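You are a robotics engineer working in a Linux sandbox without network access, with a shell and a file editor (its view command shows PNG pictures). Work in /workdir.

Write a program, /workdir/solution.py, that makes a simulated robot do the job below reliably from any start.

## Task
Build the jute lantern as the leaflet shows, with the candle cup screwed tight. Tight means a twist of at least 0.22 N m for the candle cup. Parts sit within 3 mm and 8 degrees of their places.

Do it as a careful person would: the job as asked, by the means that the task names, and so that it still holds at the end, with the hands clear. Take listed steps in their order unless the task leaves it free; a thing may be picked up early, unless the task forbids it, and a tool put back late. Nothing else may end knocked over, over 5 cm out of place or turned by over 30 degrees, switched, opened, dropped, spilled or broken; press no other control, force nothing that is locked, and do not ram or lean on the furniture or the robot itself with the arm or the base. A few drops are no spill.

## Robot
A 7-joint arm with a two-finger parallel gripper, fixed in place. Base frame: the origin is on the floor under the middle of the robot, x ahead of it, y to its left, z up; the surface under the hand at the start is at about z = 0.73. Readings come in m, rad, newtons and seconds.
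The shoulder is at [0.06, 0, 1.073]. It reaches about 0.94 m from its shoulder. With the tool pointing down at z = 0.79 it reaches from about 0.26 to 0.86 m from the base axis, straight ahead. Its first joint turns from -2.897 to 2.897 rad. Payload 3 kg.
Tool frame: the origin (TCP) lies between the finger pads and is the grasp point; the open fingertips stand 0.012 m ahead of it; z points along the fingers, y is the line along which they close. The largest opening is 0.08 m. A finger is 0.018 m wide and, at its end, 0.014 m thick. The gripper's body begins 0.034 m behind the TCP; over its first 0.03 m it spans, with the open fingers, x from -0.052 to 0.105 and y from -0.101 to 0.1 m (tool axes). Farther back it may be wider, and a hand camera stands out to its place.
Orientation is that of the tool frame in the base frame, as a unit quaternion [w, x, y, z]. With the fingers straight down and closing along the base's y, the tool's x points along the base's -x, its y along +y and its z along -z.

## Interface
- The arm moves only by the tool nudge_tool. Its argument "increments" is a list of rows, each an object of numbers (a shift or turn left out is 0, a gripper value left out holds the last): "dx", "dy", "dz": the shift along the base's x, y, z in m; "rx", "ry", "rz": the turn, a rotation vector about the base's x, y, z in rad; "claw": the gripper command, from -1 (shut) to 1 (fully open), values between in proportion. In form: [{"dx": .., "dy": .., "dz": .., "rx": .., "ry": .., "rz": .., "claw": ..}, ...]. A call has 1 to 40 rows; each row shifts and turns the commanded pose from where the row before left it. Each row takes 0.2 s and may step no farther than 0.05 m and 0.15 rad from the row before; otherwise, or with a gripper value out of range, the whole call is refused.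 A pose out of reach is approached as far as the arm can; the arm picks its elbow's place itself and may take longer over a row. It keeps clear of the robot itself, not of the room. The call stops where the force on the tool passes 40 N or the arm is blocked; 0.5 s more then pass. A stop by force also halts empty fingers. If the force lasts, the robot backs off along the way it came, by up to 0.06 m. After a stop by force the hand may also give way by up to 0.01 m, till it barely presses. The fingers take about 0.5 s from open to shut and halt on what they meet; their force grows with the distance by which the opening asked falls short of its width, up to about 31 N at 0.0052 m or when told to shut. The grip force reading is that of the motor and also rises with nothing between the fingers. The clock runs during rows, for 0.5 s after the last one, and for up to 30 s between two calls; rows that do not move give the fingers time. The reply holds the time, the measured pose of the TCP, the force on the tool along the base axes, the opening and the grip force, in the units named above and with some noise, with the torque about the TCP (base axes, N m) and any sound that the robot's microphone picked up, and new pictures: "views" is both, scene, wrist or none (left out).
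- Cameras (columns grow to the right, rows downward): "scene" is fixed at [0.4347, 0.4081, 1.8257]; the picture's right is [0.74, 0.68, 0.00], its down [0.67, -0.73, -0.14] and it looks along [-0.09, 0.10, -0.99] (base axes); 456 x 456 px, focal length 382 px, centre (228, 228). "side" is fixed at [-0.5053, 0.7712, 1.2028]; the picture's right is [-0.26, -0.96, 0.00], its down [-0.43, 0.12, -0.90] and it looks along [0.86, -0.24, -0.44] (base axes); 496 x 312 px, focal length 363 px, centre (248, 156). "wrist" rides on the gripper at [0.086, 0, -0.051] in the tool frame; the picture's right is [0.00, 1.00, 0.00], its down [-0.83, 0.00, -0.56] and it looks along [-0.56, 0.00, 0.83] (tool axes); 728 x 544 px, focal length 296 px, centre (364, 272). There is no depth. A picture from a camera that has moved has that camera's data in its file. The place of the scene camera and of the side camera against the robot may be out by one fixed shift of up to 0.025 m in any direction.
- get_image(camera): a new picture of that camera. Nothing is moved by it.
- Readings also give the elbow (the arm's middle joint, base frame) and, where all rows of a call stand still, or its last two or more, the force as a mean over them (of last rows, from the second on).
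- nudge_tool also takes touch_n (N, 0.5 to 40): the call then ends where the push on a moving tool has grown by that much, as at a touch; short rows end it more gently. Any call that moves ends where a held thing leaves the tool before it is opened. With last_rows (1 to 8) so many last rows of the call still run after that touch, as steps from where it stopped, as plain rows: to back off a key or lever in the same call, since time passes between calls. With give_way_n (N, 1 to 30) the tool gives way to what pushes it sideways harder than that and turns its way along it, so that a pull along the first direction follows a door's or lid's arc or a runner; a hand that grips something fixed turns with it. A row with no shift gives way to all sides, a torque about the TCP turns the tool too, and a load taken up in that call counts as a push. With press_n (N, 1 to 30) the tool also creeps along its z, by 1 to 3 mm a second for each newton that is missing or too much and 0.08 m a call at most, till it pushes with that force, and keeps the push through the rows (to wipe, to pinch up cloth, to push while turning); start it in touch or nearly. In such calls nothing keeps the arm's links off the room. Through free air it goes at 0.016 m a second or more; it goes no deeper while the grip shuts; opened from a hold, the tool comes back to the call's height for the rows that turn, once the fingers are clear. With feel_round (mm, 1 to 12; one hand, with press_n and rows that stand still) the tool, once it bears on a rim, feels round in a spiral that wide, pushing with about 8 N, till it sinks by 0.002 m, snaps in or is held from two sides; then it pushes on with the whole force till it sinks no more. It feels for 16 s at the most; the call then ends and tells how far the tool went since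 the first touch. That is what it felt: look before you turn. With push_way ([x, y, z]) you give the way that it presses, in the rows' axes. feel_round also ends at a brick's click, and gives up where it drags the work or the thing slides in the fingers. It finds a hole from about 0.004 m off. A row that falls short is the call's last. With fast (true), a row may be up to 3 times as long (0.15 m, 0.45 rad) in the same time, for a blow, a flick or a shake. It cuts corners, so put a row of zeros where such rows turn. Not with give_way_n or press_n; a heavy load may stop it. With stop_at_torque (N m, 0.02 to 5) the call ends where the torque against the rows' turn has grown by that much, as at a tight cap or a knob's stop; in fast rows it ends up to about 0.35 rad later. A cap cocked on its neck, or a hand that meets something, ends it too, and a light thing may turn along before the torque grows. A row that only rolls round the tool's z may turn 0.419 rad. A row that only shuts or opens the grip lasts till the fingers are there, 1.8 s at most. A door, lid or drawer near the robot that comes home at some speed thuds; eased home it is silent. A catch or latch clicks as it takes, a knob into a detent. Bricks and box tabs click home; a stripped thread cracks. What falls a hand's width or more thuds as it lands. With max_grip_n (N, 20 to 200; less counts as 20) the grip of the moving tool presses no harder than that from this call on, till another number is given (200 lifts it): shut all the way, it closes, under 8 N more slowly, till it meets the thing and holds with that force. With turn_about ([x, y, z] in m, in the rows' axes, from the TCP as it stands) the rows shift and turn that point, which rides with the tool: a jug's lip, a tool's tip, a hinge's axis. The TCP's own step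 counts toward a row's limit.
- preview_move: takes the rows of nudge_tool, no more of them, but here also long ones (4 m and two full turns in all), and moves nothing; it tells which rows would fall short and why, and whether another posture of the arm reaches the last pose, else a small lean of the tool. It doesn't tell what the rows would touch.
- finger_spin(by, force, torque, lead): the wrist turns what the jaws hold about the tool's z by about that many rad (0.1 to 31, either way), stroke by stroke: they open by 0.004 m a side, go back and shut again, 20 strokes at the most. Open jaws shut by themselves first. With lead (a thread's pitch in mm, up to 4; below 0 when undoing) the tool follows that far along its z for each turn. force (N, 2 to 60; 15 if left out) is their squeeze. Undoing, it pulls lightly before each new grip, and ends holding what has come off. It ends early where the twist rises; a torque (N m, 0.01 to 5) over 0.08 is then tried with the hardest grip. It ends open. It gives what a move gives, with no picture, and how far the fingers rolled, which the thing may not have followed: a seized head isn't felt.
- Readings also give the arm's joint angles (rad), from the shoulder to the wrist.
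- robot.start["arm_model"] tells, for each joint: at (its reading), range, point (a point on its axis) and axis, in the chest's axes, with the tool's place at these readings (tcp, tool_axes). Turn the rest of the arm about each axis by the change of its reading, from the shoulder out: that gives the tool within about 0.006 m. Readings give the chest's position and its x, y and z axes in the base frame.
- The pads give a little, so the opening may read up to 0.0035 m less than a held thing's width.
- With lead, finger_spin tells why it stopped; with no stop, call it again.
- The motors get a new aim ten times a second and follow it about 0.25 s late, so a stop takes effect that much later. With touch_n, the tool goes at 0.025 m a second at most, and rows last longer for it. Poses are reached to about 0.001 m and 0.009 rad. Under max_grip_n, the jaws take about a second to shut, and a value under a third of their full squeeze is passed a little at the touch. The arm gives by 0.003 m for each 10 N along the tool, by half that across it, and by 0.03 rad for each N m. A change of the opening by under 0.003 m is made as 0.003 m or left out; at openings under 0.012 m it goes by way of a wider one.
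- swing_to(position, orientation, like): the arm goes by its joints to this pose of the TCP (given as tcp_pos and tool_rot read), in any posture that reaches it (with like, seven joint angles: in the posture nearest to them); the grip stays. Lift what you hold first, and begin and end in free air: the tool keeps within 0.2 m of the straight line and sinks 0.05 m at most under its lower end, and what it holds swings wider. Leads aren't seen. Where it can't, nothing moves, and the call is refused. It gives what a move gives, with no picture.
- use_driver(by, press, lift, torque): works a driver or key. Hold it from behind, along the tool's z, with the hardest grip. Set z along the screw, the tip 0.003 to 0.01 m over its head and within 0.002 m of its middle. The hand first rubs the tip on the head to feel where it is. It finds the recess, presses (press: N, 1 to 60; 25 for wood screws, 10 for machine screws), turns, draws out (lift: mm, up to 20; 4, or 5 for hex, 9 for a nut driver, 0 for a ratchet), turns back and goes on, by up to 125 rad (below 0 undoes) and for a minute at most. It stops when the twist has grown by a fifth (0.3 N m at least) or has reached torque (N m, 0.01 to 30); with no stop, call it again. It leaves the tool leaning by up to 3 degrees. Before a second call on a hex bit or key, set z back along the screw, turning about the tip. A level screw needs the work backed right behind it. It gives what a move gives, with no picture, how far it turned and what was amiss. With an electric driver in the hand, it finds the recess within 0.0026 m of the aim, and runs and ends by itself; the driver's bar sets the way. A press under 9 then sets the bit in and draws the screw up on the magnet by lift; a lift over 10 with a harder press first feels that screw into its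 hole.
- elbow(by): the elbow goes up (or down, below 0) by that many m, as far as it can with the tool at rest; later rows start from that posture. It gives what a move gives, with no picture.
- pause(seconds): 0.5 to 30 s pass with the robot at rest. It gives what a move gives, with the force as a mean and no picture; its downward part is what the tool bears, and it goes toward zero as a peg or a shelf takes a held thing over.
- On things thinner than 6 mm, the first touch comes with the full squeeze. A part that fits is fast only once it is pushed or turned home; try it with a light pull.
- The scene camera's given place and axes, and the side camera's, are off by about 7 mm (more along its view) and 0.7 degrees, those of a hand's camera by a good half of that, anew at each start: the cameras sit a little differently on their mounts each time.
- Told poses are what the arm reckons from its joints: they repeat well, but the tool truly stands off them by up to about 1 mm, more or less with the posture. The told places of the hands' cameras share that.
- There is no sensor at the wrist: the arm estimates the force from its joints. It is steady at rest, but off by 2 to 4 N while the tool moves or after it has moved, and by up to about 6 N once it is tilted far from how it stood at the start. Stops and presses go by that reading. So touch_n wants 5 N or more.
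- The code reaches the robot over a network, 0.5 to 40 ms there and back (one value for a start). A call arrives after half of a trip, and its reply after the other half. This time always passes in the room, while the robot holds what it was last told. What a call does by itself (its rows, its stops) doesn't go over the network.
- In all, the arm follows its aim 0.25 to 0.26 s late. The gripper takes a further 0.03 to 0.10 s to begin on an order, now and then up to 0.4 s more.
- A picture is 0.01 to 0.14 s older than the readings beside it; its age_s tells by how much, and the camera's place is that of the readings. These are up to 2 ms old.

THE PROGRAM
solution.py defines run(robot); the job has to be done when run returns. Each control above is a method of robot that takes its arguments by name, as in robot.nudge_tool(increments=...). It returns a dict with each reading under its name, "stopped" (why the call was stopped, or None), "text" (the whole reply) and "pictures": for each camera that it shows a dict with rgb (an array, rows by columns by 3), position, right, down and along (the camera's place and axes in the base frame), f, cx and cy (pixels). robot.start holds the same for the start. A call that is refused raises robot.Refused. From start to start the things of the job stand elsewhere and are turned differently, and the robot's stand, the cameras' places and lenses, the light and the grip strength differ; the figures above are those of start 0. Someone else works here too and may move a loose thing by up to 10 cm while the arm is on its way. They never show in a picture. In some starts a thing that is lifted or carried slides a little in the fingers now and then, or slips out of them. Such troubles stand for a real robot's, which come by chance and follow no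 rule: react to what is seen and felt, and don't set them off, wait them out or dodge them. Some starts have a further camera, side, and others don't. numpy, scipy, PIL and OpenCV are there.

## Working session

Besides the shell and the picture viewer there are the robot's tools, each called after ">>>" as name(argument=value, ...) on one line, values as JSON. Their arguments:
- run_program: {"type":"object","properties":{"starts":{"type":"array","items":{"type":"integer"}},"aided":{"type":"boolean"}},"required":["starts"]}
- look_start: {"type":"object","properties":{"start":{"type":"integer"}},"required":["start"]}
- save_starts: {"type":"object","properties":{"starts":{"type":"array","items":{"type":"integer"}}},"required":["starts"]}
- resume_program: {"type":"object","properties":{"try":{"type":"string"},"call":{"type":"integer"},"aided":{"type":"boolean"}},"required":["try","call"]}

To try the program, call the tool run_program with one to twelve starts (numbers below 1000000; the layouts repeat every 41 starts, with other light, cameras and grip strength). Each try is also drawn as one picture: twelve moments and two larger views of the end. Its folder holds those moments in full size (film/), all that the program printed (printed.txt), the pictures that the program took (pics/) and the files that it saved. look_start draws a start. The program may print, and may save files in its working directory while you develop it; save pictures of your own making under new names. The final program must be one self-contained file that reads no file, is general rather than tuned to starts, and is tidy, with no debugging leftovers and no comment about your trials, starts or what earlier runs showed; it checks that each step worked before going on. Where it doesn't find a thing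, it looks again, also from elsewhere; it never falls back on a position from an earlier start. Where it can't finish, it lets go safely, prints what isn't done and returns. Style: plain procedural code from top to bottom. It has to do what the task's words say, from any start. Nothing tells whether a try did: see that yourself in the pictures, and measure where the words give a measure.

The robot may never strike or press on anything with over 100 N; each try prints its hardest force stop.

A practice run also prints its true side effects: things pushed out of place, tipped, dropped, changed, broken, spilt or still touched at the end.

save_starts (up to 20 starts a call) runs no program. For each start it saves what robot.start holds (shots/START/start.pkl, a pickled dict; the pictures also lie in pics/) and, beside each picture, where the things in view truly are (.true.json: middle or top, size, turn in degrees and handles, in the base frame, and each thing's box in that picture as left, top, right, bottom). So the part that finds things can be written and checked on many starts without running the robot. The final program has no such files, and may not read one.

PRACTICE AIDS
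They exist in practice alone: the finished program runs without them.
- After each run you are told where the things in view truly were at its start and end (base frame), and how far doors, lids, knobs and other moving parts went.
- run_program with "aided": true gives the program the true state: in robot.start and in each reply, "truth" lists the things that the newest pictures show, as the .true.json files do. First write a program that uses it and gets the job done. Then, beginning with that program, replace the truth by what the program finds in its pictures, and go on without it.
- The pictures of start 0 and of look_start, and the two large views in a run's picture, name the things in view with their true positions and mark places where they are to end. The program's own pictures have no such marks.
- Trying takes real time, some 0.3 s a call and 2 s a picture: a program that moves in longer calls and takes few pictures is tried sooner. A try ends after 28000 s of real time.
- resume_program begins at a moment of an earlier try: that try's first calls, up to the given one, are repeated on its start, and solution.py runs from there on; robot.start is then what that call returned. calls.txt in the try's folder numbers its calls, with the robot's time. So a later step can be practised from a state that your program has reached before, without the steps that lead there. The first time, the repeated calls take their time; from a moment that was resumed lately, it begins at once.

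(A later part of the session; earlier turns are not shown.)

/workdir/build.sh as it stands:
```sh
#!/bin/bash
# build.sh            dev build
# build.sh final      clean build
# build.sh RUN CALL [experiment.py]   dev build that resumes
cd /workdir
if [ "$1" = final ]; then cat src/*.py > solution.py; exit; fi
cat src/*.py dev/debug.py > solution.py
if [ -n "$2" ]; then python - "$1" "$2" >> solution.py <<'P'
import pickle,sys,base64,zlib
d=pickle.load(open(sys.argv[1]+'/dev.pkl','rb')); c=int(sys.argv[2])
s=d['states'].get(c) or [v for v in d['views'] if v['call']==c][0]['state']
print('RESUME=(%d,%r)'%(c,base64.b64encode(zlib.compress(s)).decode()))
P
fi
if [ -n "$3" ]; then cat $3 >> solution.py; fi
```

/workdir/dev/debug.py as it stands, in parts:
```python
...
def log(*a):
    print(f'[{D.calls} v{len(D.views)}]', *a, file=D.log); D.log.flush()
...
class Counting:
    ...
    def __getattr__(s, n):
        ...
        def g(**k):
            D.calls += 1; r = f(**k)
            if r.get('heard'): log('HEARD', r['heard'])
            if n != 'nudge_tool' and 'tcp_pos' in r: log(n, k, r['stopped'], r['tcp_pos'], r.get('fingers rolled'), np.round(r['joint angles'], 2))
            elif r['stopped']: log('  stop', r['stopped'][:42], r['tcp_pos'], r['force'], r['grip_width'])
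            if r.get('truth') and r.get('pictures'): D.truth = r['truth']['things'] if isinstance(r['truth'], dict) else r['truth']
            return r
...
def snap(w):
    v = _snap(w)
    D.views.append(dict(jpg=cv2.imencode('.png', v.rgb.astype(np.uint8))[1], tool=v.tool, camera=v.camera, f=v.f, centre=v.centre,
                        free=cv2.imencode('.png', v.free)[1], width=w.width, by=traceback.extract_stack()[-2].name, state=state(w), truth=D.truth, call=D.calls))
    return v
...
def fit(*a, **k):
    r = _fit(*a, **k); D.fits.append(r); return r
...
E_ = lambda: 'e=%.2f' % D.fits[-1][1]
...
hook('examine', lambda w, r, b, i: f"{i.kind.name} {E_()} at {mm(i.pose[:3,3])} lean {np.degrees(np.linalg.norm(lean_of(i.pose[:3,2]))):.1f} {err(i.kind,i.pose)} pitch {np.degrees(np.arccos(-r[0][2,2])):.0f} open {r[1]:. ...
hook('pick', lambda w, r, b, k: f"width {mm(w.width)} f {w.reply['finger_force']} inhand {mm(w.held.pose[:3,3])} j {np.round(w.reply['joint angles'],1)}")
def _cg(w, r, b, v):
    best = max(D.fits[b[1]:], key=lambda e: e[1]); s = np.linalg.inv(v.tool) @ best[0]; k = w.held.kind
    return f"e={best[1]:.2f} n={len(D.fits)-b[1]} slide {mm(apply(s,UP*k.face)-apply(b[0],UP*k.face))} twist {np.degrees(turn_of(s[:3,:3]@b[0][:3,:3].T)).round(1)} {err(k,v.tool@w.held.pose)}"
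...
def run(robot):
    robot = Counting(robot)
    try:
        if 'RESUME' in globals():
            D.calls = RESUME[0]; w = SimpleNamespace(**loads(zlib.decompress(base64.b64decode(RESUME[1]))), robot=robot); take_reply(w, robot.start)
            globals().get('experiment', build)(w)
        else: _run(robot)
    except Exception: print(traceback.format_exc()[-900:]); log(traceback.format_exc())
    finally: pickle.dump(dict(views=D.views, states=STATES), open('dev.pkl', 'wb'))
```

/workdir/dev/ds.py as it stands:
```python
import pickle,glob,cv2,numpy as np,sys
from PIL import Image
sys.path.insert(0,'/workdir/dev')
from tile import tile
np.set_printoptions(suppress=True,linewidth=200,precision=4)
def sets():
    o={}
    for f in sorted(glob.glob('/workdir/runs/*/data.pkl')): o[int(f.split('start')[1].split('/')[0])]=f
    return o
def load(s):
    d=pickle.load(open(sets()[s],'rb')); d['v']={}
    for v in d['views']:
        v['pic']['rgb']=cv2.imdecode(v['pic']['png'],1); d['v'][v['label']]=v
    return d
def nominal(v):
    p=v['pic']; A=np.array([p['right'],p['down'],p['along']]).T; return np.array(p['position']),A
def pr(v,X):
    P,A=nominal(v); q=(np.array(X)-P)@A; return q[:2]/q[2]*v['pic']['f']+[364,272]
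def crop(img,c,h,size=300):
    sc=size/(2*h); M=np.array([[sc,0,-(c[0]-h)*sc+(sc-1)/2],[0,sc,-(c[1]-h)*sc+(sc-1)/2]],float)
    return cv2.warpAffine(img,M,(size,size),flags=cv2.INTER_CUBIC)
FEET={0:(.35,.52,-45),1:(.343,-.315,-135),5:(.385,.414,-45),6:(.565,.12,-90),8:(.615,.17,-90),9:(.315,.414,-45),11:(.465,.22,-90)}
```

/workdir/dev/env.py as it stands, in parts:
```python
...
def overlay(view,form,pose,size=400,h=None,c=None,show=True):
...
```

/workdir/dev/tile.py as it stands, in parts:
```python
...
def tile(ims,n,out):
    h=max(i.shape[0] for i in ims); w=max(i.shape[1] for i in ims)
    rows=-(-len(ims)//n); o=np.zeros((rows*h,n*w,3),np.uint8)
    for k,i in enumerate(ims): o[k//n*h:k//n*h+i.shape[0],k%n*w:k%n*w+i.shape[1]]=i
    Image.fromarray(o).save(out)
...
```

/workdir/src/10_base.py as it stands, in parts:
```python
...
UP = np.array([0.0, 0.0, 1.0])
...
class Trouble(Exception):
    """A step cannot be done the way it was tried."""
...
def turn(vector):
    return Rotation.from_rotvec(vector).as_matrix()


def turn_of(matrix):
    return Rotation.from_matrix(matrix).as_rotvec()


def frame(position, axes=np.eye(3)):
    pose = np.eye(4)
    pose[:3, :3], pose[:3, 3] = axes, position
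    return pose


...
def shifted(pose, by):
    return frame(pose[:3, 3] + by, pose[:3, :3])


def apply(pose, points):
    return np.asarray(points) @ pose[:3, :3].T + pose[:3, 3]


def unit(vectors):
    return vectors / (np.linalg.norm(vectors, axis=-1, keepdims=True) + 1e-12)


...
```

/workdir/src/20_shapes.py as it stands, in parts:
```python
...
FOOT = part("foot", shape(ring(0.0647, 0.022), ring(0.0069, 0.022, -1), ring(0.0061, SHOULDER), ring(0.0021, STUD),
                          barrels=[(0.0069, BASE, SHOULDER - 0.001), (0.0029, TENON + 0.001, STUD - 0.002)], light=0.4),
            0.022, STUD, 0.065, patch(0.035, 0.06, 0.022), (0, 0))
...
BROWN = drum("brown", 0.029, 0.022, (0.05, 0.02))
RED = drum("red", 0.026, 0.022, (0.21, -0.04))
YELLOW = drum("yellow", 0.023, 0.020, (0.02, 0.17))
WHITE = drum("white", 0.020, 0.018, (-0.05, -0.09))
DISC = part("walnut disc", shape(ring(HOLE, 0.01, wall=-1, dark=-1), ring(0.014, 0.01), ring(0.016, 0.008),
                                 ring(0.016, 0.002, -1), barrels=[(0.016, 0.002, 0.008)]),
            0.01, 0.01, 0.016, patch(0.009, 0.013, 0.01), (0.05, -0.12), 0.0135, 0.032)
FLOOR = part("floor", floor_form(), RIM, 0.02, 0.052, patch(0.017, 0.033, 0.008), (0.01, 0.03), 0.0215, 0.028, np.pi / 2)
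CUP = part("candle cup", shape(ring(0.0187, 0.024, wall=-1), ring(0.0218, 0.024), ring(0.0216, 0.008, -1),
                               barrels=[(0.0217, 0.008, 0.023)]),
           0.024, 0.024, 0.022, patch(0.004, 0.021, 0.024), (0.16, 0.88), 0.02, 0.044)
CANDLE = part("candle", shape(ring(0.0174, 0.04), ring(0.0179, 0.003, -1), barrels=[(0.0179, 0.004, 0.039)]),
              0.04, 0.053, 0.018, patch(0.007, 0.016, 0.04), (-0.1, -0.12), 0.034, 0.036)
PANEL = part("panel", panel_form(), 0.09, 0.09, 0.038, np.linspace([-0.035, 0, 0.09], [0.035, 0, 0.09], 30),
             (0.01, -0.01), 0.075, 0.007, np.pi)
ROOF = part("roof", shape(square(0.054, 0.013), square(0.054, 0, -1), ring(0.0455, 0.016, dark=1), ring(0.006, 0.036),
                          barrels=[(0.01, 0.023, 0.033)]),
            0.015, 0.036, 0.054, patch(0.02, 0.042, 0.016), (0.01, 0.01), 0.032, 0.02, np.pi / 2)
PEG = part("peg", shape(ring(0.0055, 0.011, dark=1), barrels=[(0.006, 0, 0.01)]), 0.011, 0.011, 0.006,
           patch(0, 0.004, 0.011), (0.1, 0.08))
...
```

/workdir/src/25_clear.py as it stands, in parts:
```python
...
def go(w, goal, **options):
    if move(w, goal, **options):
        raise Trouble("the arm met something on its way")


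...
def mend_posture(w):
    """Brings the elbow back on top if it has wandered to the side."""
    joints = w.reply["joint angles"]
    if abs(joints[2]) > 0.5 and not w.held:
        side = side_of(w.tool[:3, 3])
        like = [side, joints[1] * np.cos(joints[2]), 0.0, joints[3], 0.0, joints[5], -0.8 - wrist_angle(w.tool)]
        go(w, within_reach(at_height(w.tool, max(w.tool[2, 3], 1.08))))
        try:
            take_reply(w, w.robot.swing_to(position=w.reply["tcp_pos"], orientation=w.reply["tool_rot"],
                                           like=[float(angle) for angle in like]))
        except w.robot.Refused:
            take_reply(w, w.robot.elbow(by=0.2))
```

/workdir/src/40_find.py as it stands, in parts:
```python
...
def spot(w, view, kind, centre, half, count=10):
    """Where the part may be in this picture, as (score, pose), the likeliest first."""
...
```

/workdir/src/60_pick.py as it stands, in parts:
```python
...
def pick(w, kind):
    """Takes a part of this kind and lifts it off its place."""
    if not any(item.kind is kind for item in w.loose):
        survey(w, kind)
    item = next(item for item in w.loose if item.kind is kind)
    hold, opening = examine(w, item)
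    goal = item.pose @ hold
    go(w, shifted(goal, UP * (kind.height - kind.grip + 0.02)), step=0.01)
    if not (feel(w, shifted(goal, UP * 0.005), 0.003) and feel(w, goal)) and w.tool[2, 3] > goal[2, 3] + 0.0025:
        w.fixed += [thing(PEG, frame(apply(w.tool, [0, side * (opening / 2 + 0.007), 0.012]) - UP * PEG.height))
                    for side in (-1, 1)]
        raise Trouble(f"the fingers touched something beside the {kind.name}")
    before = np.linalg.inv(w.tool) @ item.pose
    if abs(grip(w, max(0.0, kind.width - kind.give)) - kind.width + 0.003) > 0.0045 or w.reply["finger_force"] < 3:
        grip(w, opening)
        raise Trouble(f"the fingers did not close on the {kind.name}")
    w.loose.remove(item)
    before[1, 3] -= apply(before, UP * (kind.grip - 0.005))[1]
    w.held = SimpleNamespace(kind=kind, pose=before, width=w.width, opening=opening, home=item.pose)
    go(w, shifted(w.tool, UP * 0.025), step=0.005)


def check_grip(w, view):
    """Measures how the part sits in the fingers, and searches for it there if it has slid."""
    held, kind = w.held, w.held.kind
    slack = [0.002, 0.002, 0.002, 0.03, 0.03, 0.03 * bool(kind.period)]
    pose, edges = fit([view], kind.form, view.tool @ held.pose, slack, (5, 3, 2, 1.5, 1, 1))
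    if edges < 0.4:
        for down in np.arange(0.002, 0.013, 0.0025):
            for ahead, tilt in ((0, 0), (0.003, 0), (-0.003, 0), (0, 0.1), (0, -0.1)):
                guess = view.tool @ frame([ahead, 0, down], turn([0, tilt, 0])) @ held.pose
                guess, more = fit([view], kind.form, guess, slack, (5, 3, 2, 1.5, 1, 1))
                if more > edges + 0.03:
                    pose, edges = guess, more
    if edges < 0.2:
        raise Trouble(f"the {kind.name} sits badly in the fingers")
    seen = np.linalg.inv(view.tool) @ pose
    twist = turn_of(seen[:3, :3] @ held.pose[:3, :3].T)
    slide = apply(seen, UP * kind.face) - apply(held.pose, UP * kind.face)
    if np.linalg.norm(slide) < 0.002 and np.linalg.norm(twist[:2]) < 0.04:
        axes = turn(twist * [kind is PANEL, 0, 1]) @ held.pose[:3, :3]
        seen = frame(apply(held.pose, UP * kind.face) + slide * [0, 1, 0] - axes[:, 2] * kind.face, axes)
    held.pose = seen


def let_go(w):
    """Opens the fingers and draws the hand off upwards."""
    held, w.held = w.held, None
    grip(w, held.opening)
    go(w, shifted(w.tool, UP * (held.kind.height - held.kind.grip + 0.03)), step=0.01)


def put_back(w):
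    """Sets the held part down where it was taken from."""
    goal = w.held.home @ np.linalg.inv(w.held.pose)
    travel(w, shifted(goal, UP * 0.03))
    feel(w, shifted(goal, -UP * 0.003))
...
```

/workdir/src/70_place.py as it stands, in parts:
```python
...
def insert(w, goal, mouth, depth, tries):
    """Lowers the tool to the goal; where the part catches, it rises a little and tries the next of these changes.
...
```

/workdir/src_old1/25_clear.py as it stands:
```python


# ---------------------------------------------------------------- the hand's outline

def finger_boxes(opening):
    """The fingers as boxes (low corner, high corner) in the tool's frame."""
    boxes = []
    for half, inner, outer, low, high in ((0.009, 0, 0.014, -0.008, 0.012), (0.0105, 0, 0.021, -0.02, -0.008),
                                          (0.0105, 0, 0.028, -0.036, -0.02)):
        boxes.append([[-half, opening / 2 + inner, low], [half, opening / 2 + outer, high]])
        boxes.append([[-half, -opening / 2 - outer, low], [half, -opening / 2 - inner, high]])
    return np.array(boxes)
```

>>> run_program(starts=[1], aided=true)

```text
start 1: the program ran to its end; ended at 132 s after 82 calls; force stops 0; side effects: jl brown is still touched; picture: runs/020_start1/film.png
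truly, at the start (base frame, m): wound drum middle [0.477, -0.231, 0.749], turned -126.0 degrees; walnut disc middle [0.475, 0.016, 0.743], turned 58.0 degrees; wound drum middle [0.569, 0.065, 0.749], turned -155.0 degrees; walnut disc middle [0.481, -0.115, 0.743], turned 91.0 degrees; wound drum middle [0.668, -0.109, 0.748], turned 89.0 degrees; walnut disc middle [0.425, -0.07, 0.743], turned 60.0 degrees; wound drum middle [0.504, -0.047, 0.747], turned -61.0 degrees; slotted lantern floor middle [0.105, -0.387, 0.748], turned -54.0 degrees; battery candle middle [0.184, -0.473, 0.764], turned 21.0 degrees; wound shade panel middle [0.215, -0.499, 0.783], turned -133.0 degrees; wound shade panel middle [0.252, -0.533, 0.783], turned -133.0 degrees; wound shade panel middle [0.12, -0.602, 0.783], turned -133.0 degrees; wound shade panel middle [0.157, -0.636, 0.783], turned -133.0 degrees; lantern roof middle [-0.055, -0.514, 0.756], turned 147.0 degrees; candle cup middle [0.028, -0.599, 0.75], turned -34.0 degrees; drum board middle [0.509, -0.092, 0.737], turned -136.0 degrees
truly, at the end (base frame, m): wound drum middle [0.342, -0.314, 0.884], turned -142.0 degrees; walnut disc middle [0.475, 0.016, 0.743], turned 58.0 degrees; wound drum middle [0.569, 0.065, 0.749], turned -155.0 degrees; walnut disc middle [0.481, -0.115, 0.743], turned 91.0 degrees; wound drum middle [0.668, -0.109, 0.748], turned 89.0 degrees; walnut disc middle [0.425, -0.07, 0.743], turned 60.0 degrees; wound drum middle [0.504, -0.047, 0.747], turned -61.0 degrees; slotted lantern floor middle [0.105, -0.387, 0.748], turned -54.0 degrees; battery candle middle [0.184, -0.473, 0.764], turned 21.0 degrees; wound shade panel middle [0.215, -0.499, 0.783], turned -133.0 degrees;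 wound shade panel middle [0.252, -0.533, 0.783], turned -133.0 degrees; wound shade panel middle [0.12, -0.602, 0.783], turned -133.0 degrees; wound shade panel middle [0.157, -0.636, 0.783], turned -133.0 degrees; lantern roof middle [-0.055, -0.514, 0.756], turned 147.0 degrees; candle cup middle [0.028, -0.599, 0.75], turned -34.0 degrees; lantern foot middle [0.343, -0.315, 0.813], turned -135.0 degrees
n(robot)
          ~~~~^^^^^^^
  File "solution.py", line 1049, in run
    build(w)
    ~~~~~^^^
  File "solution.py", line 1055, in build
    step(w, kind)
    ~~~~^^^^^^^^^
  File "solution.py", line 1132, in g
    STATES[D.calls] = state(w); log('=====', len(w.built), kind.name); return f(w, kind)
                                                                              ~^^^^^^^^^
  File "solution.py", line 975, in thread_ring
    insert(w, at_height(goal, lowest), mouth, mouth - 0.005, [frame(shift) for shift in spiral(12, 0.0012)])
    ~~~~~~^^^^^^^^^^^^^^^^^^^^^^^^^^^^^^^^^^^^^^^^^^^^^^^^^^^^^^^^^^^^^^^^^^^^^^^^^^^^^^^^^^^^^^^^^^^^^^^^^^
  File "solution.py", line 1110, in g
    try: r = f(w, *a, **k)
             ~^^^^^^^^^^^^
  File "solution.py", line 946, in insert
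    raise Trouble(f"the {w.held.kind.name} does not go in")
<run_path>.Trouble: the brown drum does not go in
```

```bash
cd /workdir; cat runs/020_start1/log.txt | head -50 | cut -c1-260; tail -5 runs/020_start1/calls.txt | cut -c1-300
```

```text
[9 v2] swing_to {'position': [0.2238, -0.4392, 1.08], 'orientation': [-0.21, 0.303, 0.927, 0.07], 'like': [-1.2144231944493988, 0.09648129674044711, 0.0, 2.142, 0.0, 1.302, -0.5825951048587539]} None [0.2238, -0.4394, 1.0796] None [-0.63  0.   -0.5   2.01 -0.2
[22 v8] get_bearings e=0.41 foot [342.5, -315.1, 730.0] mount [-5.3, 1.3, 5.8] depth -48.8 leaflet 1053
[22 v8] ===== 0 brown drum
[25 v8] swing_to {'position': [0.0772, -0.5639, 1.08], 'orientation': [-0.203, 0.365, 0.905, 0.083], 'like': [-1.5394292028274303, 0.2982303927576775, 0.0, 1.81, 0.0, 1.34, -0.7765120500161988]} None [0.0773, -0.5638, 1.08] None [-1.33  0.26 -0.13  1.68 -0.24 
[33 v10] swing_to {'position': [0.5331, -0.1465, 1.0813], 'orientation': [-0.219, -0.228, 0.947, -0.052], 'like': [-0.3015119542017427, 0.14535837265333001, 0.0, 2.065, 0.0, 1.335, -0.772042743233228]} None [0.5334, -0.1466, 1.0812] None [-0.18  0.05 -0.01  1.
[38 v12] survey floor[0.104, -0.387, 0.738] roof[-0.056, -0.514, 0.739] red[0.568, 0.065, 0.737] yellow[0.667, -0.11, 0.74] cup[0.027, -0.6, 0.738] candle[0.184, -0.474, 0.737] white[0.504, -0.048, 0.74] brown[0.477, -0.231, 0.739] panel[0.119, -0.603, 0.738] 
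[43 v14] examine brown drum e=0.72 at [476.8, -231.1, 737.9] lean 0.0 err [-0.2, -0.1, -0.1] yaw 0.0 pitch 0 open 0.074 wrist -0.0 room 20.0
[48 v14] pick width 53.6 f 6.9 inhand [0.3, 0.0, 20.6] j [-0.4  0.4 -0.1  2.4  0.1  0.3 -0.9]
[54 v16] check_grip e=0.57 n=1 slide [-2.7, -0.2, 2.1] twist [ 0.1 -1.3 -0. ] err [2.8, -0.4, -2.3] yaw -0.0
[54 v16] locate e=0.49 top [342.8, -315.2, 886.4] moved [0.3, -0.2, 0.4] yaw -0.0 lean [0.02 0.05]
[60 v16]   stop stopped in row 9: the force on the tool ch [0.34, -0.3155, 0.8904] [1.5, 1.5, 1.4] 0.0551
[62 v16]   stop stopped in row 4: the force on the tool ch [0.3395, -0.3139, 0.8909] [1.4, 1.3, 1.0] 0.0559
[64 v16]   stop stopped in row 4: the force on the tool ch [0.3394, -0.316, 0.8915] [0.4, 1.5, 0.5] 0.0559
[66 v16]   stop stopped in row 4: the force on the tool ch [0.3396, -0.3135, 0.8919] [-3.8, 1.6, 1.5] 0.0559
[68 v16]   stop stopped in row 4: the force on the tool ch [0.3396, -0.314, 0.8923] [-3.0, 0.7, 0.5] 0.0559
[70 v16]   stop stopped in row 5: the force on the tool ch [0.3401, -0.3158, 0.8914] [-4.4, 1.6, 0.1] 0.0559
[72 v16]   stop stopped in row 4: the force on the tool ch [0.3398, -0.3142, 0.8919] [-4.6, -0.6, 1.9] 0.0559
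[74 v16]   stop stopped in row 3: the force on the tool ch [0.34, -0.3151, 0.8922] [-4.3, 3.4, 2.2] 0.0559
[76 v16]   stop stopped in row 3: the force on the tool ch [0.3416, -0.3145, 0.8931] [-6.4, -0.5, -0.3] 0.0559
[78 v16]   stop stopped in row 6: the force on the tool ch [0.3397, -0.3143, 0.8913] [-2.2, 0.5, 0.9] 0.0559
[80 v16]   stop stopped in row 4: the force on the tool ch [0.3399, -0.3163, 0.8917] [-3.2, 1.6, 1.7] 0.0559
[82 v16]   stop stopped in row 4: the force on the tool ch [0.3403, -0.3135, 0.8921] [-4.3, -0.3, 1.0] 0.0559
[82 v16] TROUBLE in insert the brown drum does not go in last fit 0.49
[82 v16] Traceback (most recent call last):
  File "solution.py", line 1142, in run
    else: _run(robot)
          ~~~~^^^^^^^
  File "solution.py", line 1049, in run
    build(w)
    ~~~~~^^^
  File "solution.py", line 1055, in build
    step(w, kind)
    ~~~~^^^^^^^^^
  File "solution.py", line 1132, in g
    STATES[D.calls] = state(w); log('=====', len(w.built), kind.name); return f(w, kind)
                                                                              ~^^^^^^^^^
  File "solution.py", line 975, in thread_ring
    insert(w, at_height(goal, lowest), mouth, mouth - 0.005, [frame(shift) for shift in spiral(12, 0.0012)])
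    ~~~~~~^^^^^^^^^^^^^^^^^^^^^^^^^^^^^^^^^^^^^^^^^^^^^^^^^^^^^^^^^^^^^^^^^^^^^^^^^^^^^^^^^^^^^^^^^^^^^^^^^^
  File "solution.py", line 1110, in g
    try: r = f(w, *a, **k)
             ~^^^^^^^^^^^^
  File "solution.py", line 946, in insert
    raise Trouble(f"the {w.held.kind.name} does not go in")
<run_path>.Trouble: the brown drum does not go in

78 127.5 s nudge_tool
79 128.4 s nudge_tool
80 129.8 s nudge_tool
81 130.9 s nudge_tool
82 132.3 s nudge_tool
```

```bash
cd /workdir; cat >> dev/env.py <<'E'

import io
KINDS = {k.name: k for k in (FOOT, BROWN, RED, YELLOW, WHITE, DISC, FLOOR, CUP, CANDLE, PANEL, ROOF, PEG)}
class U(pickle.Unpickler):
    def persistent_load(s, n): return KINDS[n]
def runviews(r):
    f=glob.glob('/workdir/runs/%s*/dev.pkl'%r)[0]; out=[None]
    for d in pickle.load(open(f,'rb'))['views']:
        v=SimpleNamespace(**d); v.rgb=cv2.imdecode(d['jpg'],1).astype(np.float32); v.free=cv2.imdecode(d['free'],0)
        v.w=SimpleNamespace(**U(io.BytesIO(d['state'])).load()); v.camera=v.tool@v.w.mount; out.append(v)
    return out
def u8(a): return a.clip(0,255).astype(np.uint8)
def mm(v): return np.round(np.array(v) * 1000, 1).tolist()
E
cat > /tmp/a.py <<'E'
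import sys; sys.path.insert(0,'dev')
from env import *
V=runviews('020_start1')
ims=[overlay(V[k],BROWN.form,V[k].tool@V[k].w.held.pose,600) for k in(15,16)]
tile(ims,2,'v/a.png'); tile([u8(V[k].rgb) for k in (15,16)],2,'v/b.png')
E
python /tmp/a.py
```

```text
(no output)
```

View /workdir/v/a.png

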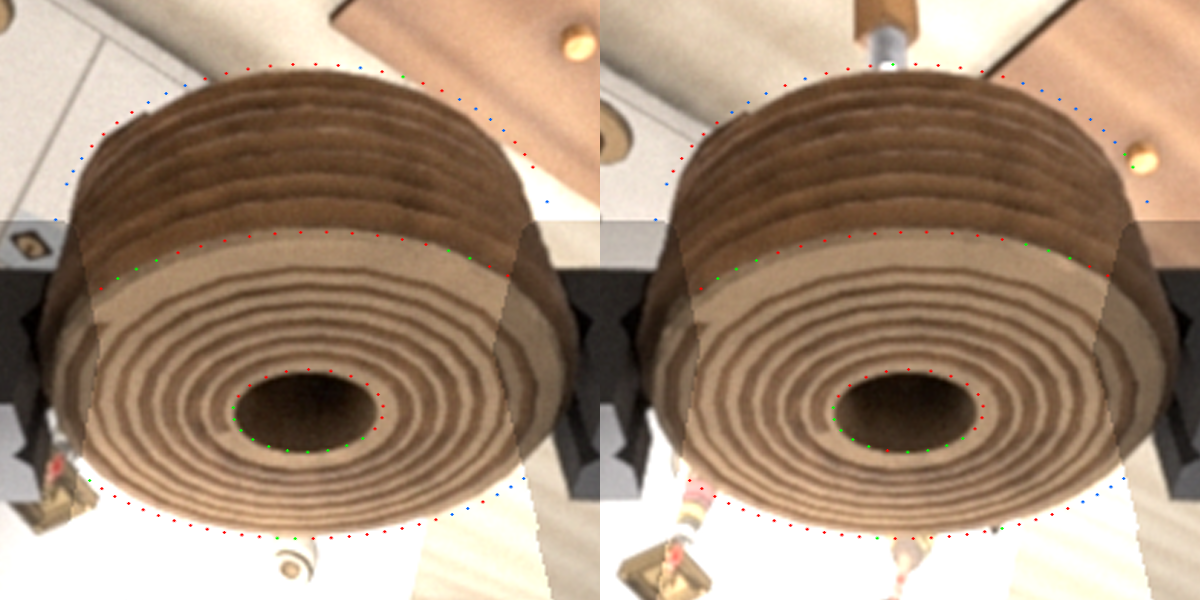

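View /workdir/v/b.png

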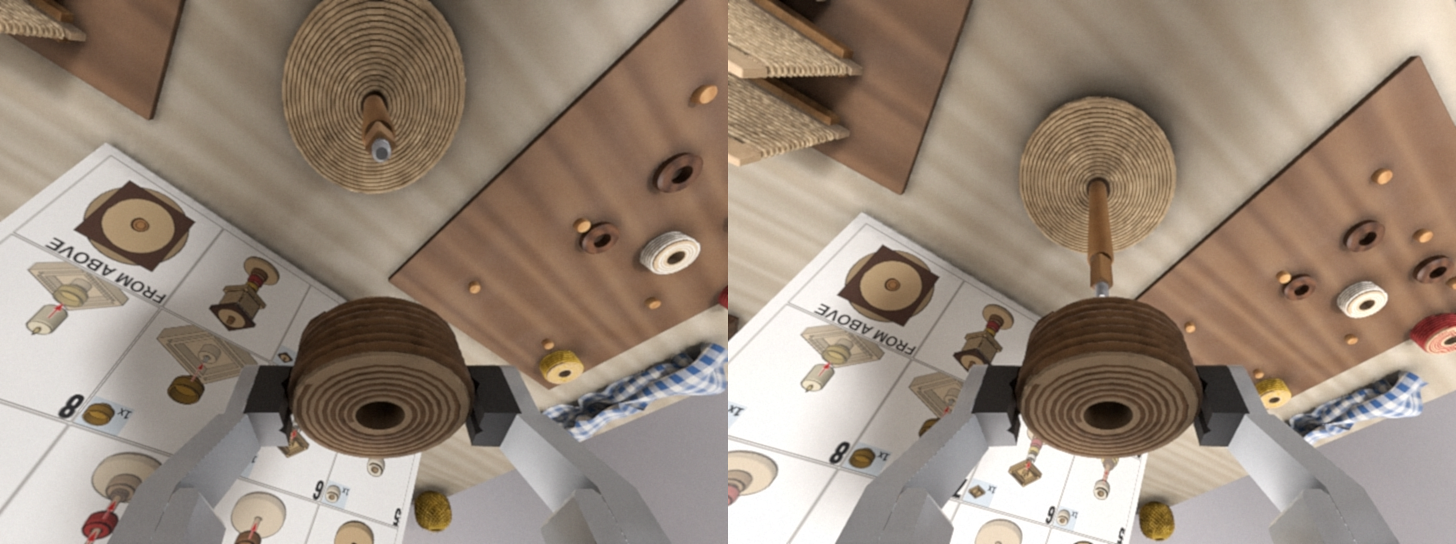

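```bash
cd /workdir; python - <<'E'
s=open('src/60_pick.py').read()
i=s.index("    w.loose.remove(item)"); j=s.index("def let_go")
s=s[:i]+'''    w.loose.remove(item)
    before[1, 3] -= apply(before, UP * (kind.grip - 0.005))[1]
    w.held = SimpleNamespace(kind=kind, pose=before, width=w.width, opening=opening, home=item.pose)
    seen, w.held.edges = in_fingers(snap(w), kind, before)
    w.held.pose = sideways_from(seen, kind, before)
    w.held.bias = np.linalg.inv(seen) @ w.held.pose
    go(w, shifted(w.tool, UP * 0.025), step=0.005)


def in_fingers(view, kind, guess):
    """Fits the held part from this guess: its pose in the tool's frame, and the share of its edges found."""
    slack = [0.001, 0.001, 0.001, 0.02, 0.02, 0.03 * bool(kind.period)]
    pose, edges = fit([view], kind.form, view.tool @ guess, slack, (5, 3, 2, 1.5, 1, 1))
    return np.linalg.inv(view.tool) @ pose, edges


def sideways_from(seen, kind, known):
    """The known pose, with what one picture tells well taken from the seen one: the shift and turns sideways."""
    axes = turn(turn_of(seen[:3, :3] @ known[:3, :3].T) * [kind is PANEL, 0, 1]) @ known[:3, :3]
    top = apply(known, UP * kind.face) * [1, 0, 1] + apply(seen, UP * kind.face) * [0, 1, 0]
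    return frame(top - axes[:, 2] * kind.face, axes)


def check_grip(w, view):
    """Measures how the part sits in the fingers, and searches for it there if it has slid."""
    held, kind = w.held, w.held.kind
    last = held.pose @ np.linalg.inv(held.bias)
    seen, edges = in_fingers(view, kind, last)
    if edges < 0.85 * held.edges:
        for down in np.arange(0, 0.013, 0.0025):
            for ahead, tilt in ((0, 0), (0.003, 0), (-0.003, 0), (0, 0.1), (0, -0.1)):
                other, more = in_fingers(view, kind, frame([ahead, 0, down], turn([0, tilt, 0])) @ last)
                if more > edges + 0.05:
                    seen, edges = other, more
    if edges < 0.5 * held.edges:
        raise Trouble(f"the {kind.name} sits badly in the fingers")
    seen = seen @ held.bias
    top = apply(held.pose, UP * kind.face)
    slide = np.cross(apply(seen, UP * kind.face) - top, unit(top - w.mount[:3, 3]))[1]
    tilt = turn_of(seen[:3, :3] @ held.pose[:3, :3].T)[1]
    held.pose = seen if abs(slide) > 0.0008 or abs(tilt) > 0.03 else sideways_from(seen, kind, held.pose)


'''+s[j:]
open('src/60_pick.py','w').write(s)
s=open('src/25_clear.py').read()
s=s.replace("abs(joints[2]) > 0.5","abs(joints[2]) > 0.8")
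open('src/25_clear.py','w').write(s)
s=open('dev/debug.py').read()
s=s.replace("s = np.linalg.inv(v.tool) @ best[0]; k","s = np.linalg.inv(v.tool) @ best[0] @ w.held.bias; k")
s=s.replace("""f"width {mm(w.width)} f""","""f"{E_()} bias {mm(w.held.bias[:3,3])} width {mm(w.width)} f""")
s=s.replace("print(traceback.format_exc()[-900:]); log(traceback.format_exc())","print(traceback.format_exc()[-200:]); log(traceback.format_exc()[-700:])")
s=s.replace("log(n, k, r['stopped']","log(n, k if n != 'swing_to' else '', r['stopped']")
open('dev/debug.py','w').write(s)
E
./build.sh
```

```text
(no output)
```

>>> run_program(starts=[1], aided=true)

```text
start 1: the program ran to its end; ended at 495 s after 338 calls; force stops 0; side effects: jl floor is still touched; picture: runs/021_start1/film.png
truly, at the start (base frame, m): wound drum middle [0.477, -0.231, 0.749], turned -126.0 degrees; walnut disc middle [0.475, 0.016, 0.743], turned 58.0 degrees; wound drum middle [0.569, 0.065, 0.749], turned -155.0 degrees; walnut disc middle [0.481, -0.115, 0.743], turned 91.0 degrees; wound drum middle [0.668, -0.109, 0.748], turned 89.0 degrees; walnut disc middle [0.425, -0.07, 0.743], turned 60.0 degrees; wound drum middle [0.504, -0.047, 0.747], turned -61.0 degrees; slotted lantern floor middle [0.105, -0.387, 0.748], turned -54.0 degrees; battery candle middle [0.184, -0.473, 0.764], turned 21.0 degrees; wound shade panel middle [0.215, -0.499, 0.783], turned -133.0 degrees; wound shade panel middle [0.252, -0.533, 0.783], turned -133.0 degrees; wound shade panel middle [0.12, -0.602, 0.783], turned -133.0 degrees; wound shade panel middle [0.157, -0.636, 0.783], turned -133.0 degrees; lantern roof middle [-0.055, -0.514, 0.756], turned 147.0 degrees; candle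 cup middle [0.028, -0.599, 0.75], turned -34.0 degrees; drum board middle [0.509, -0.092, 0.737], turned -136.0 degrees
truly, at the end (base frame, m): wound drum middle [0.342, -0.315, 0.765], turned -149.0 degrees; walnut disc middle [0.342, -0.315, 0.781], turned -10.0 degrees; wound drum middle [0.342, -0.315, 0.797], turned 134.0 degrees; walnut disc middle [0.343, -0.315, 0.813], turned 68.0 degrees; wound drum middle [0.342, -0.315, 0.827], turned 66.0 degrees; walnut disc middle [0.342, -0.314, 0.842], turned 37.0 degrees; wound drum middle [0.343, -0.315, 0.856], turned -105.0 degrees; slotted lantern floor middle [0.336, -0.307, 0.898], turned -48.0 degrees; battery candle middle [0.184, -0.473, 0.764], turned 21.0 degrees; wound shade panel middle [0.215, -0.499, 0.783], turned -133.0 degrees; wound shade panel middle [0.252, -0.533, 0.783], turned -133.0 degrees; wound shade panel middle [0.12, -0.602, 0.783], turned -133.0 degrees; wound shade panel middle [0.157, -0.636, 0.783], turned -133.0 degrees; lantern roof middle [-0.055, -0.514, 0.756], turned 147.0 degrees; candle cup middle [0.028, -0.599, 0.75], turned -34.0 degrees; lantern foot middle [0.343, -0.315, 0.812], turned -135.0 degrees
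   try: r = f(w, *a, **k)
             ~^^^^^^^^^^^^
  File "solution.py", line 960, in insert
    raise Trouble(f"the {w.held.kind.name} does not go in")
<run_path>.Trouble: the floor does not go in
```

```bash
cd /workdir; cat runs/021_start1/log.txt | cut -c1-230 | head -130
```

```text
[20 v8] get_bearings e=0.42 foot [342.4, -315.0, 730.0] mount [-5.2, 1.3, 6.0] depth -48.7 leaflet 1053
[20 v8] ===== 0 brown drum
[23 v8] swing_to  None [0.0764, -0.5643, 1.0803] None [-1.33  0.26 -0.13  1.68 -0.25  1.56 -0.65]
[34 v12] survey floor[0.104, -0.387, 0.738] roof[-0.056, -0.514, 0.738] red[0.569, 0.065, 0.737] yellow[0.667, -0.11, 0.739] cup[0.027, -0.6, 0.738] candle[0.184, -0.474, 0.738] white[0.504, -0.048, 0.74] brown[0.477, -0.232, 0.73
[39 v14] examine brown drum e=0.74 at [476.7, -231.1, 737.5] lean 0.0 err [-0.3, -0.1, -0.5] yaw 0.0 pitch 0 open 0.074 wrist -0.0 room 20.0
[45 v15] pick e=0.41 bias [-1.4, -0.2, 0.3] width 54.0 f 5.9 inhand [0.2, -0.3, 20.7] j [-0.9  0.4  0.3  2.4 -0.4  0.3 -0.5]
[51 v17] check_grip e=0.49 n=1 slide [-0.1, 0.2, -0.0] twist [ 0.3 -0.8 -0. ] err [-0.1, -0.1, -0.4] yaw 0.0
[51 v17] locate e=0.49 top [342.5, -315.0, 886.3] moved [0.1, 0.0, 0.3] yaw 0.0 lean [-0.04  0.03]
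[57 v17] insert calls 3 off [-0.2, 0.1, -0.7] F [0.1, 0.0, 0.2]
[61 v18] confirm brown drum e=0.60 off [-0.1, -0.4, -0.7] err [-0.6, -0.0, 0.3] yaw -0.0 t=109 real=85
[61 v18] ===== 1 walnut disc
[65 v18] swing_to  None [0.5094, 0.0711, 1.0797] None [ 0.1  -0.3   0.06  2.38 -0.    1.04 -0.88]
[69 v20] examine walnut disc e=0.61 at [475.4, 15.1, 738.3] lean 0.0 err [0.4, -0.9, 0.3] yaw -0.0 pitch 0 open 0.048 wrist 0.2 room 12.5
[75 v21] pick e=0.66 bias [-0.0, 0.0, 0.1] width 31.2 f 26.4 inhand [-0.2, -0.2, 13.6] j [-0.1  0.3  0.1  2.6 -0.1  0.2 -0.9]
[81 v23] check_grip e=0.67 n=1 slide [-0.6, -0.0, 0.4] twist [ 0.  -0.2  0. ] err [-0.6, 0.2, -0.0] yaw -0.0
[81 v23] locate e=0.49 top [342.6, -315.0, 885.7] moved [0.1, -0.0, -0.6] yaw -0.0 lean [0.01 0.06]
[87 v23] insert calls 3 off [-0.3, -0.4, -0.5] F [-0.1, 1.4, 1.8]
[91 v24] confirm walnut disc e=0.32 off [-1.2, -0.4, 2.9] err [0.5, 0.0, -0.3] yaw -0.0 t=155 real=119
[91 v24] ===== 2 red drum
[97 v26] examine red drum e=0.70 at [569.3, 64.5, 737.9] lean 0.0 err [0.3, -0.5, -0.1] yaw 0.0 pitch 0 open 0.068 wrist 0.1 room 20.0
[103 v27] pick e=0.35 bias [-0.1, 0.0, 0.1] width 47.9 f 8.4 inhand [0.2, 0.5, 20.8] j [-0.   0.5  0.1  2.3 -0.2  0.4 -0.8]
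[109 v29] check_grip e=0.40 n=1 slide [-1.6, -0.4, 0.4] twist [ 0.1  0.6 -0. ] err [-0.0, -0.1, 171.9] yaw 0.0
[109 v29] locate e=0.52 top [342.5, -315.0, 885.9] moved [-0.2, 0.0, 0.3] yaw 0.0 lean [-0.01  0.1 ]
[115 v29] insert calls 3 off [-0.3, 0.2, -0.3] F [-1.4, 1.6, 1.0]
[119 v30] confirm red drum e=0.70 off [-0.5, -0.1, -0.0] err [0.3, 0.0, -0.1] yaw -0.0 t=198 real=154
[119 v30] ===== 3 walnut disc
[125 v32] examine walnut disc e=0.57 at [481.0, -115.1, 738.0] lean 0.0 err [0.0, -0.1, -0.0] yaw -0.0 pitch 0 open 0.048 wrist -0.0 room 11.100000381469727
[131 v33] pick e=0.59 bias [-0.0, -0.0, -0.3] width 31.2 f 25.4 inhand [-0.6, -0.2, 13.7] j [-0.2  0.3 -0.   2.6  0.1  0.2 -0.8]
[137 v35] check_grip e=0.71 n=1 slide [-0.4, 0.0, 0.3] twist [0.2 0.1 0. ] err [-0.4, -0.4, -0.4] yaw 0.0
[137 v35] locate e=0.46 top [342.5, -315.2, 886.0] moved [0.1, -0.3, 0.0] yaw 0.0 lean [-0.02  0.12]
[143 v35] insert calls 3 off [-0.2, -0.1, -0.8] F [-0.1, 0.9, 2.0]
[147 v36] confirm walnut disc e=0.36 off [-0.0, -0.3, 0.0] err [0.4, -0.3, 32.0] yaw 0.0 t=237 real=180
[147 v36] ===== 4 yellow drum
[153 v38] examine yellow drum e=0.72 at [668.0, -109.7, 737.6] lean 0.0 err [0.0, -0.7, -0.4] yaw 0.0 pitch 0 open 0.062 wrist -0.1 room 20.0
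[159 v39] pick e=0.34 bias [-0.5, -0.1, 0.1] width 42.6 f 9.1 inhand [-0.2, 0.0, 18.4] j [-0.1  0.7 -0.   1.9  0.   0.5 -0.7]
[165 v41] check_grip e=0.40 n=1 slide [-0.1, 0.2, -0.2] twist [0.4 0.8 0. ] err [-0.4, -0.0, 170.8] yaw 0.0
[165 v41] locate e=0.48 top [342.6, -315.0, 885.9] moved [0.0, 0.2, -0.0] yaw 0.0 lean [-0.02  0.12]
[171 v41] insert calls 3 off [-0.1, 0.4, -0.7] F [0.1, 0.6, 1.2]
[175 v42] confirm yellow drum e=0.72 off [-0.3, -0.3, -0.6] err [0.4, -0.0, 30.9] yaw 0.0 t=279 real=215
[175 v42] ===== 5 walnut disc
[181 v44] examine walnut disc e=0.66 at [425.3, -70.1, 738.2] lean 0.0 err [0.3, -0.1, 0.2] yaw -0.0 pitch 0 open 0.048 wrist -0.1 room 17.700000762939453
[187 v45] pick e=0.62 bias [-0.1, -0.0, 0.1] width 31.2 f 26.0 inhand [0.1, -0.2, 13.9] j [-0.2  0.3  0.   2.8 -0.   0.1 -0.7]
[193 v47] check_grip e=0.69 n=1 slide [-0.4, 0.0, 0.3] twist [ 0.1 -0.1  0. ] err [0.1, -0.4, 0.5] yaw 0.0
[193 v47] locate e=0.43 top [342.5, -315.2, 885.9] moved [-0.1, -0.2, -0.0] yaw 0.0 lean [-0.03  0.13]
[199 v47] insert calls 3 off [0.1, 0.4, 1.2] F [0.4, 2.6, 2.7]
[203 v48] confirm walnut disc e=0.49 off [0.0, 0.2, -0.3] err [0.4, -0.2, 61.9] yaw -0.0 t=317 real=243
[203 v48] ===== 6 white drum
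[209 v50] examine white drum e=0.65 at [503.7, -48.0, 738.4] lean 0.0 err [-0.3, -1.0, 0.4] yaw 0.0 pitch 0 open 0.056 wrist 0.1 room 19.600000381469727
[215 v51] pick e=0.44 bias [-0.5, -0.7, 0.5] width 35.7 f 7.4 inhand [0.2, 0.4, 16.8] j [-0.2  0.4  0.1  2.6 -0.1  0.2 -0.8]
[221 v53] check_grip e=0.48 n=1 slide [-0.2, -0.6, 0.1] twist [-0.  -0.1  0. ] err [-0.3, 0.1, 169.5] yaw -0.0
[221 v53] locate e=0.47 top [342.4, -315.1, 885.9] moved [-0.1, 0.1, -0.0] yaw 0.0 lean [-0.03  0.13]
[227 v53] insert calls 3 off [0.6, -0.2, -0.3] F [1.0, 1.4, 1.8]
[231 v54] confirm white drum e=0.62 off [0.9, -0.1, -0.6] err [0.4, -0.1, 59.9] yaw -0.0 t=357 real=280
[231 v54] ===== 7 floor
[243 v59] locate e=0.34 top [342.5, -315.0, 885.6] moved [0.1, 0.1, -0.3] yaw 0.0 lean [-0.03  0.16]
[243 v59] measure_tenon yaw 44.3 true -135.0
[251 v61] examine floor e=0.38 at [111.4, -396.2, 737.7] lean 0.0 err [6.4, -9.2, -0.3] yaw 0.0 pitch 29 open 0.036 wrist -0.3 room 14.199999809265137
[257 v62] pick e=0.44 bias [-0.0, -0.0, -0.4] width 27.0 f 26.0 inhand [8.4, 0.0, 23.7] j [ 0.6 -0.6 -2.3  2.9  0.2 -0.5 -1. ]
[263 v64] check_grip e=0.44 n=1 slide [-0.3, -0.0, 0.3] twist [0.  0.1 0.2] err [8.4, -8.4, -0.6] yaw -0.5
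[263 v64] locate e=0.28 top [342.0, -314.7, 885.9] moved [-0.6, 0.3, 0.2] yaw 44.3 lean [-0.03  0.15]
[268 v64]   stop stopped in row 9: the force on the tool ch [0.3386, -0.3117, 0.9132] [-0.3, 0.2, 0.2] 0.0266
[270 v64]   stop stopped in row 7: the force on the tool ch [0.3398, -0.3125, 0.9113] [2.9, -0.9, 1.5] 0.0266
[272 v64]   stop stopped in row 4: the force on the tool ch [0.3388, -0.3121, 0.9112] [1.6, 0.9, 0.5] 0.0266
[274 v64]   stop stopped in row 5: the force on the tool ch [0.3396, -0.3118, 0.9112] [0.2, -1.3, 1.9] 0.0266
[276 v64]   stop stopped in row 4: the force on the tool ch [0.3367, -0.311, 0.9128] [1.0, 1.7, 1.9] 0.0266
[278 v64]   stop stopped in row 6: the force on the tool ch [0.3411, -0.3133, 0.9096] [0.6, 1.4, 2.5] 0.0266
[280 v64]   stop stopped in row 3: the force on the tool ch [0.3392, -0.3114, 0.9129] [2.6, 0.7, 1.6] 0.0266
[282 v64]   stop stopped in row 5: the force on the tool ch [0.338, -0.3124, 0.9122] [3.5, 1.4, 2.3] 0.0266
[284 v64]   stop stopped in row 6: the force on the tool ch [0.3407, -0.3122, 0.9107] [1.8, 1.1, 1.1] 0.0266
[286 v64]   stop stopped in row 3: the force on the tool ch [0.3362, -0.3105, 0.9127] [0.0, 1.3, 4.0] 0.0266
[288 v64]   stop stopped in row 9: the force on the tool ch [0.3401, -0.3132, 0.9086] [0.8, 1.4, 5.1] 0.0266
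[290 v64]   stop stopped in row 5: the force on the tool ch [0.3397, -0.3118, 0.9101] [2.5, -0.5, 0.9] 0.0266
[292 v64]   stop stopped in row 5: the force on the tool ch [0.3393, -0.3112, 0.9112] [1.6, -0.6, 2.7] 0.0266
[294 v64]   stop stopped in row 5: the force on the tool ch [0.3385, -0.3121, 0.9118] [2.0, -0.8, 0.1] 0.0266
[296 v64]   stop stopped in row 6: the force on the tool ch [0.3386, -0.3124, 0.9105] [3.1, -1.6, 2.2] 0.0266
[298 v64]   stop stopped in row 4: the force on the tool ch [0.3397, -0.311, 0.9111] [2.8, -2.1, 1.6] 0.0266
[300 v64]   stop stopped in row 4: the force on the tool ch [0.338, -0.3122, 0.9122] [4.3, 1.1, 2.2] 0.0266
[302 v64]   stop stopped in row 6: the force on the tool ch [0.3398, -0.3127, 0.9101] [1.4, 0.7, 2.0] 0.0266
[304 v64]   stop stopped in row 5: the force on the tool ch [0.3386, -0.3111, 0.9123] [3.9, -1.2, 0.9] 0.0266
[306 v64]   stop stopped in row 4: the force on the tool ch [0.3373, -0.3124, 0.9126] [1.5, 0.6, 2.9] 0.0266
[308 v64]   stop stopped in row 8: the force on the tool ch [0.3409, -0.3115, 0.9097] [1.7, 0.0, 3.2] 0.0266
[310 v64]   stop stopped in row 4: the force on the tool ch [0.3381, -0.312, 0.9122] [3.5, -0.5, 3.2] 0.0266
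[312 v64]   stop stopped in row 4: the force on the tool ch [0.3388, -0.3123, 0.9122] [2.0, 0.7, 2.6] 0.0266
[314 v64]   stop stopped in row 5: the force on the tool ch [0.3399, -0.3109, 0.9113] [1.1, 1.1, 1.5] 0.0266
[316 v64]   stop stopped in row 7: the force on the tool ch [0.3387, -0.313, 0.9113] [2.8, -1.1, 1.6] 0.0266
[318 v64]   stop stopped in row 4: the force on the tool ch [0.3383, -0.3114, 0.9124] [2.9, -1.3, 2.2] 0.0266
[320 v64]   stop stopped in row 7: the force on the tool ch [0.3397, -0.3125, 0.9095] [2.4, 1.0, 2.4] 0.0266
[322 v64]   stop stopped in row 2: the force on the tool ch [0.3378, -0.31, 0.913] [1.5, 0.0, 1.6] 0.0266
[324 v64]   stop stopped in row 9: the force on the tool ch [0.3392, -0.3133, 0.9092] [3.2, -1.8, 2.5] 0.0266
[326 v64]   stop stopped in row 5: the force on the tool ch [0.3398, -0.3125, 0.9099] [2.1, -0.5, 2.7] 0.0266
[328 v64]   stop stopped in row 3: the force on the tool ch [0.3373, -0.3099, 0.913] [0.9, 1.0, 3.0] 0.0266
[330 v64]   stop stopped in row 7: the force on the tool ch [0.3395, -0.3134, 0.9095] [0.1, 0.2, 2.4] 0.0266
[332 v64]   stop stopped in row 6: the force on the tool ch [0.3404, -0.3121, 0.9092] [2.9, 0.2, 3.4] 0.0266
[334 v64]   stop stopped in row 4: the force on the tool ch [0.337, -0.3105, 0.9127] [1.6, 1.9, 1.3] 0.0266
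[336 v64]   stop stopped in row 7: the force on the tool ch [0.3401, -0.3131, 0.9093] [0.4, 0.9, 0.8] 0.0266
[338 v64]   stop stopped in row 4: the force on the tool ch [0.3381, -0.31, 0.9123] [-0.7, 1.1, 3.8] 0.0266
[338 v64] TROUBLE in insert the floor does not go in last fit 0.28
[338 v64]    step(w, kind)
    ~~~~^^^^^^^^^
  File "solution.py", line 1146, in g
    STATES[D.calls] = state(w); log('=====', len(w.built), kind.name); return f(w, kind)
                                                                              ~^^^^^^^^^
  File "solution.py", line 1000, in fit_floor
    insert(w, shifted(goal, -UP * 0.002), TENON - SHOULDER + 0.002, 0.005, tries)
    ~~~~~~^^^^^^^^^^^^^^^^^^^^^^^^^^^^^^^^^^^^^^^^^^^^^^^^^^^^^^^^^^^^^^^^^^^^^^^
  File "solution.py", line 1124, in g
    try: r = f(w, *a, **k)
             ~^^^^^^^^^^^^
  File "solution.py", line 960, in insert
    raise Trouble(f"the {w.held.kind.name} does not go in")
<run_path>.Trouble: the floor does not go in
```

```bash
cd /workdir; cat > /tmp/a.py <<'E'
import sys; sys.path.insert(0,'dev')
from env import *
V=runviews('021_start1')
it=[i for i in V[60].w.loose if i.kind is FLOOR][0]; print(it.pose[:3,3])
print([(round(s,2),mm(p[:3,3])) for s,p in spot(V[60].w,V[60],FLOOR,it.pose[:3,3],.02,3)])
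it2=[i for i in V[61].w.loose if i.kind is FLOOR][0]; print(it2.pose[:3,3])
for sp in ((6,4,3,2,1.5,1,1),(3,2,1.5,1,1)):
    p,e=fit([V[60],V[61]],FLOOR.form,it2.pose,[.003,.003,.003,.05,.05,.05],sp); print(mm(p[:3,3]),e)
ims=[overlay(V[k],FLOOR.form,it2.pose,500) for k in(60,61)]+[overlay(V[62],FLOOR.form,V[62].tool@V[62].w.held.pose,500)]
tile(ims,3,'v/a.png')
E
python /tmp/a.py
```

```text
[ 0.1044 -0.3874  0.7384]
[(np.float64(0.33), [111.3, -396.4, 737.8]), (np.float64(0.18), [120.0, -389.2, 738.7])]
[ 0.1113 -0.3964  0.7378]
[111.3, -396.1, 737.7] 0.37755730933393317
[111.4, -396.1, 737.7] 0.37748263998234055
```

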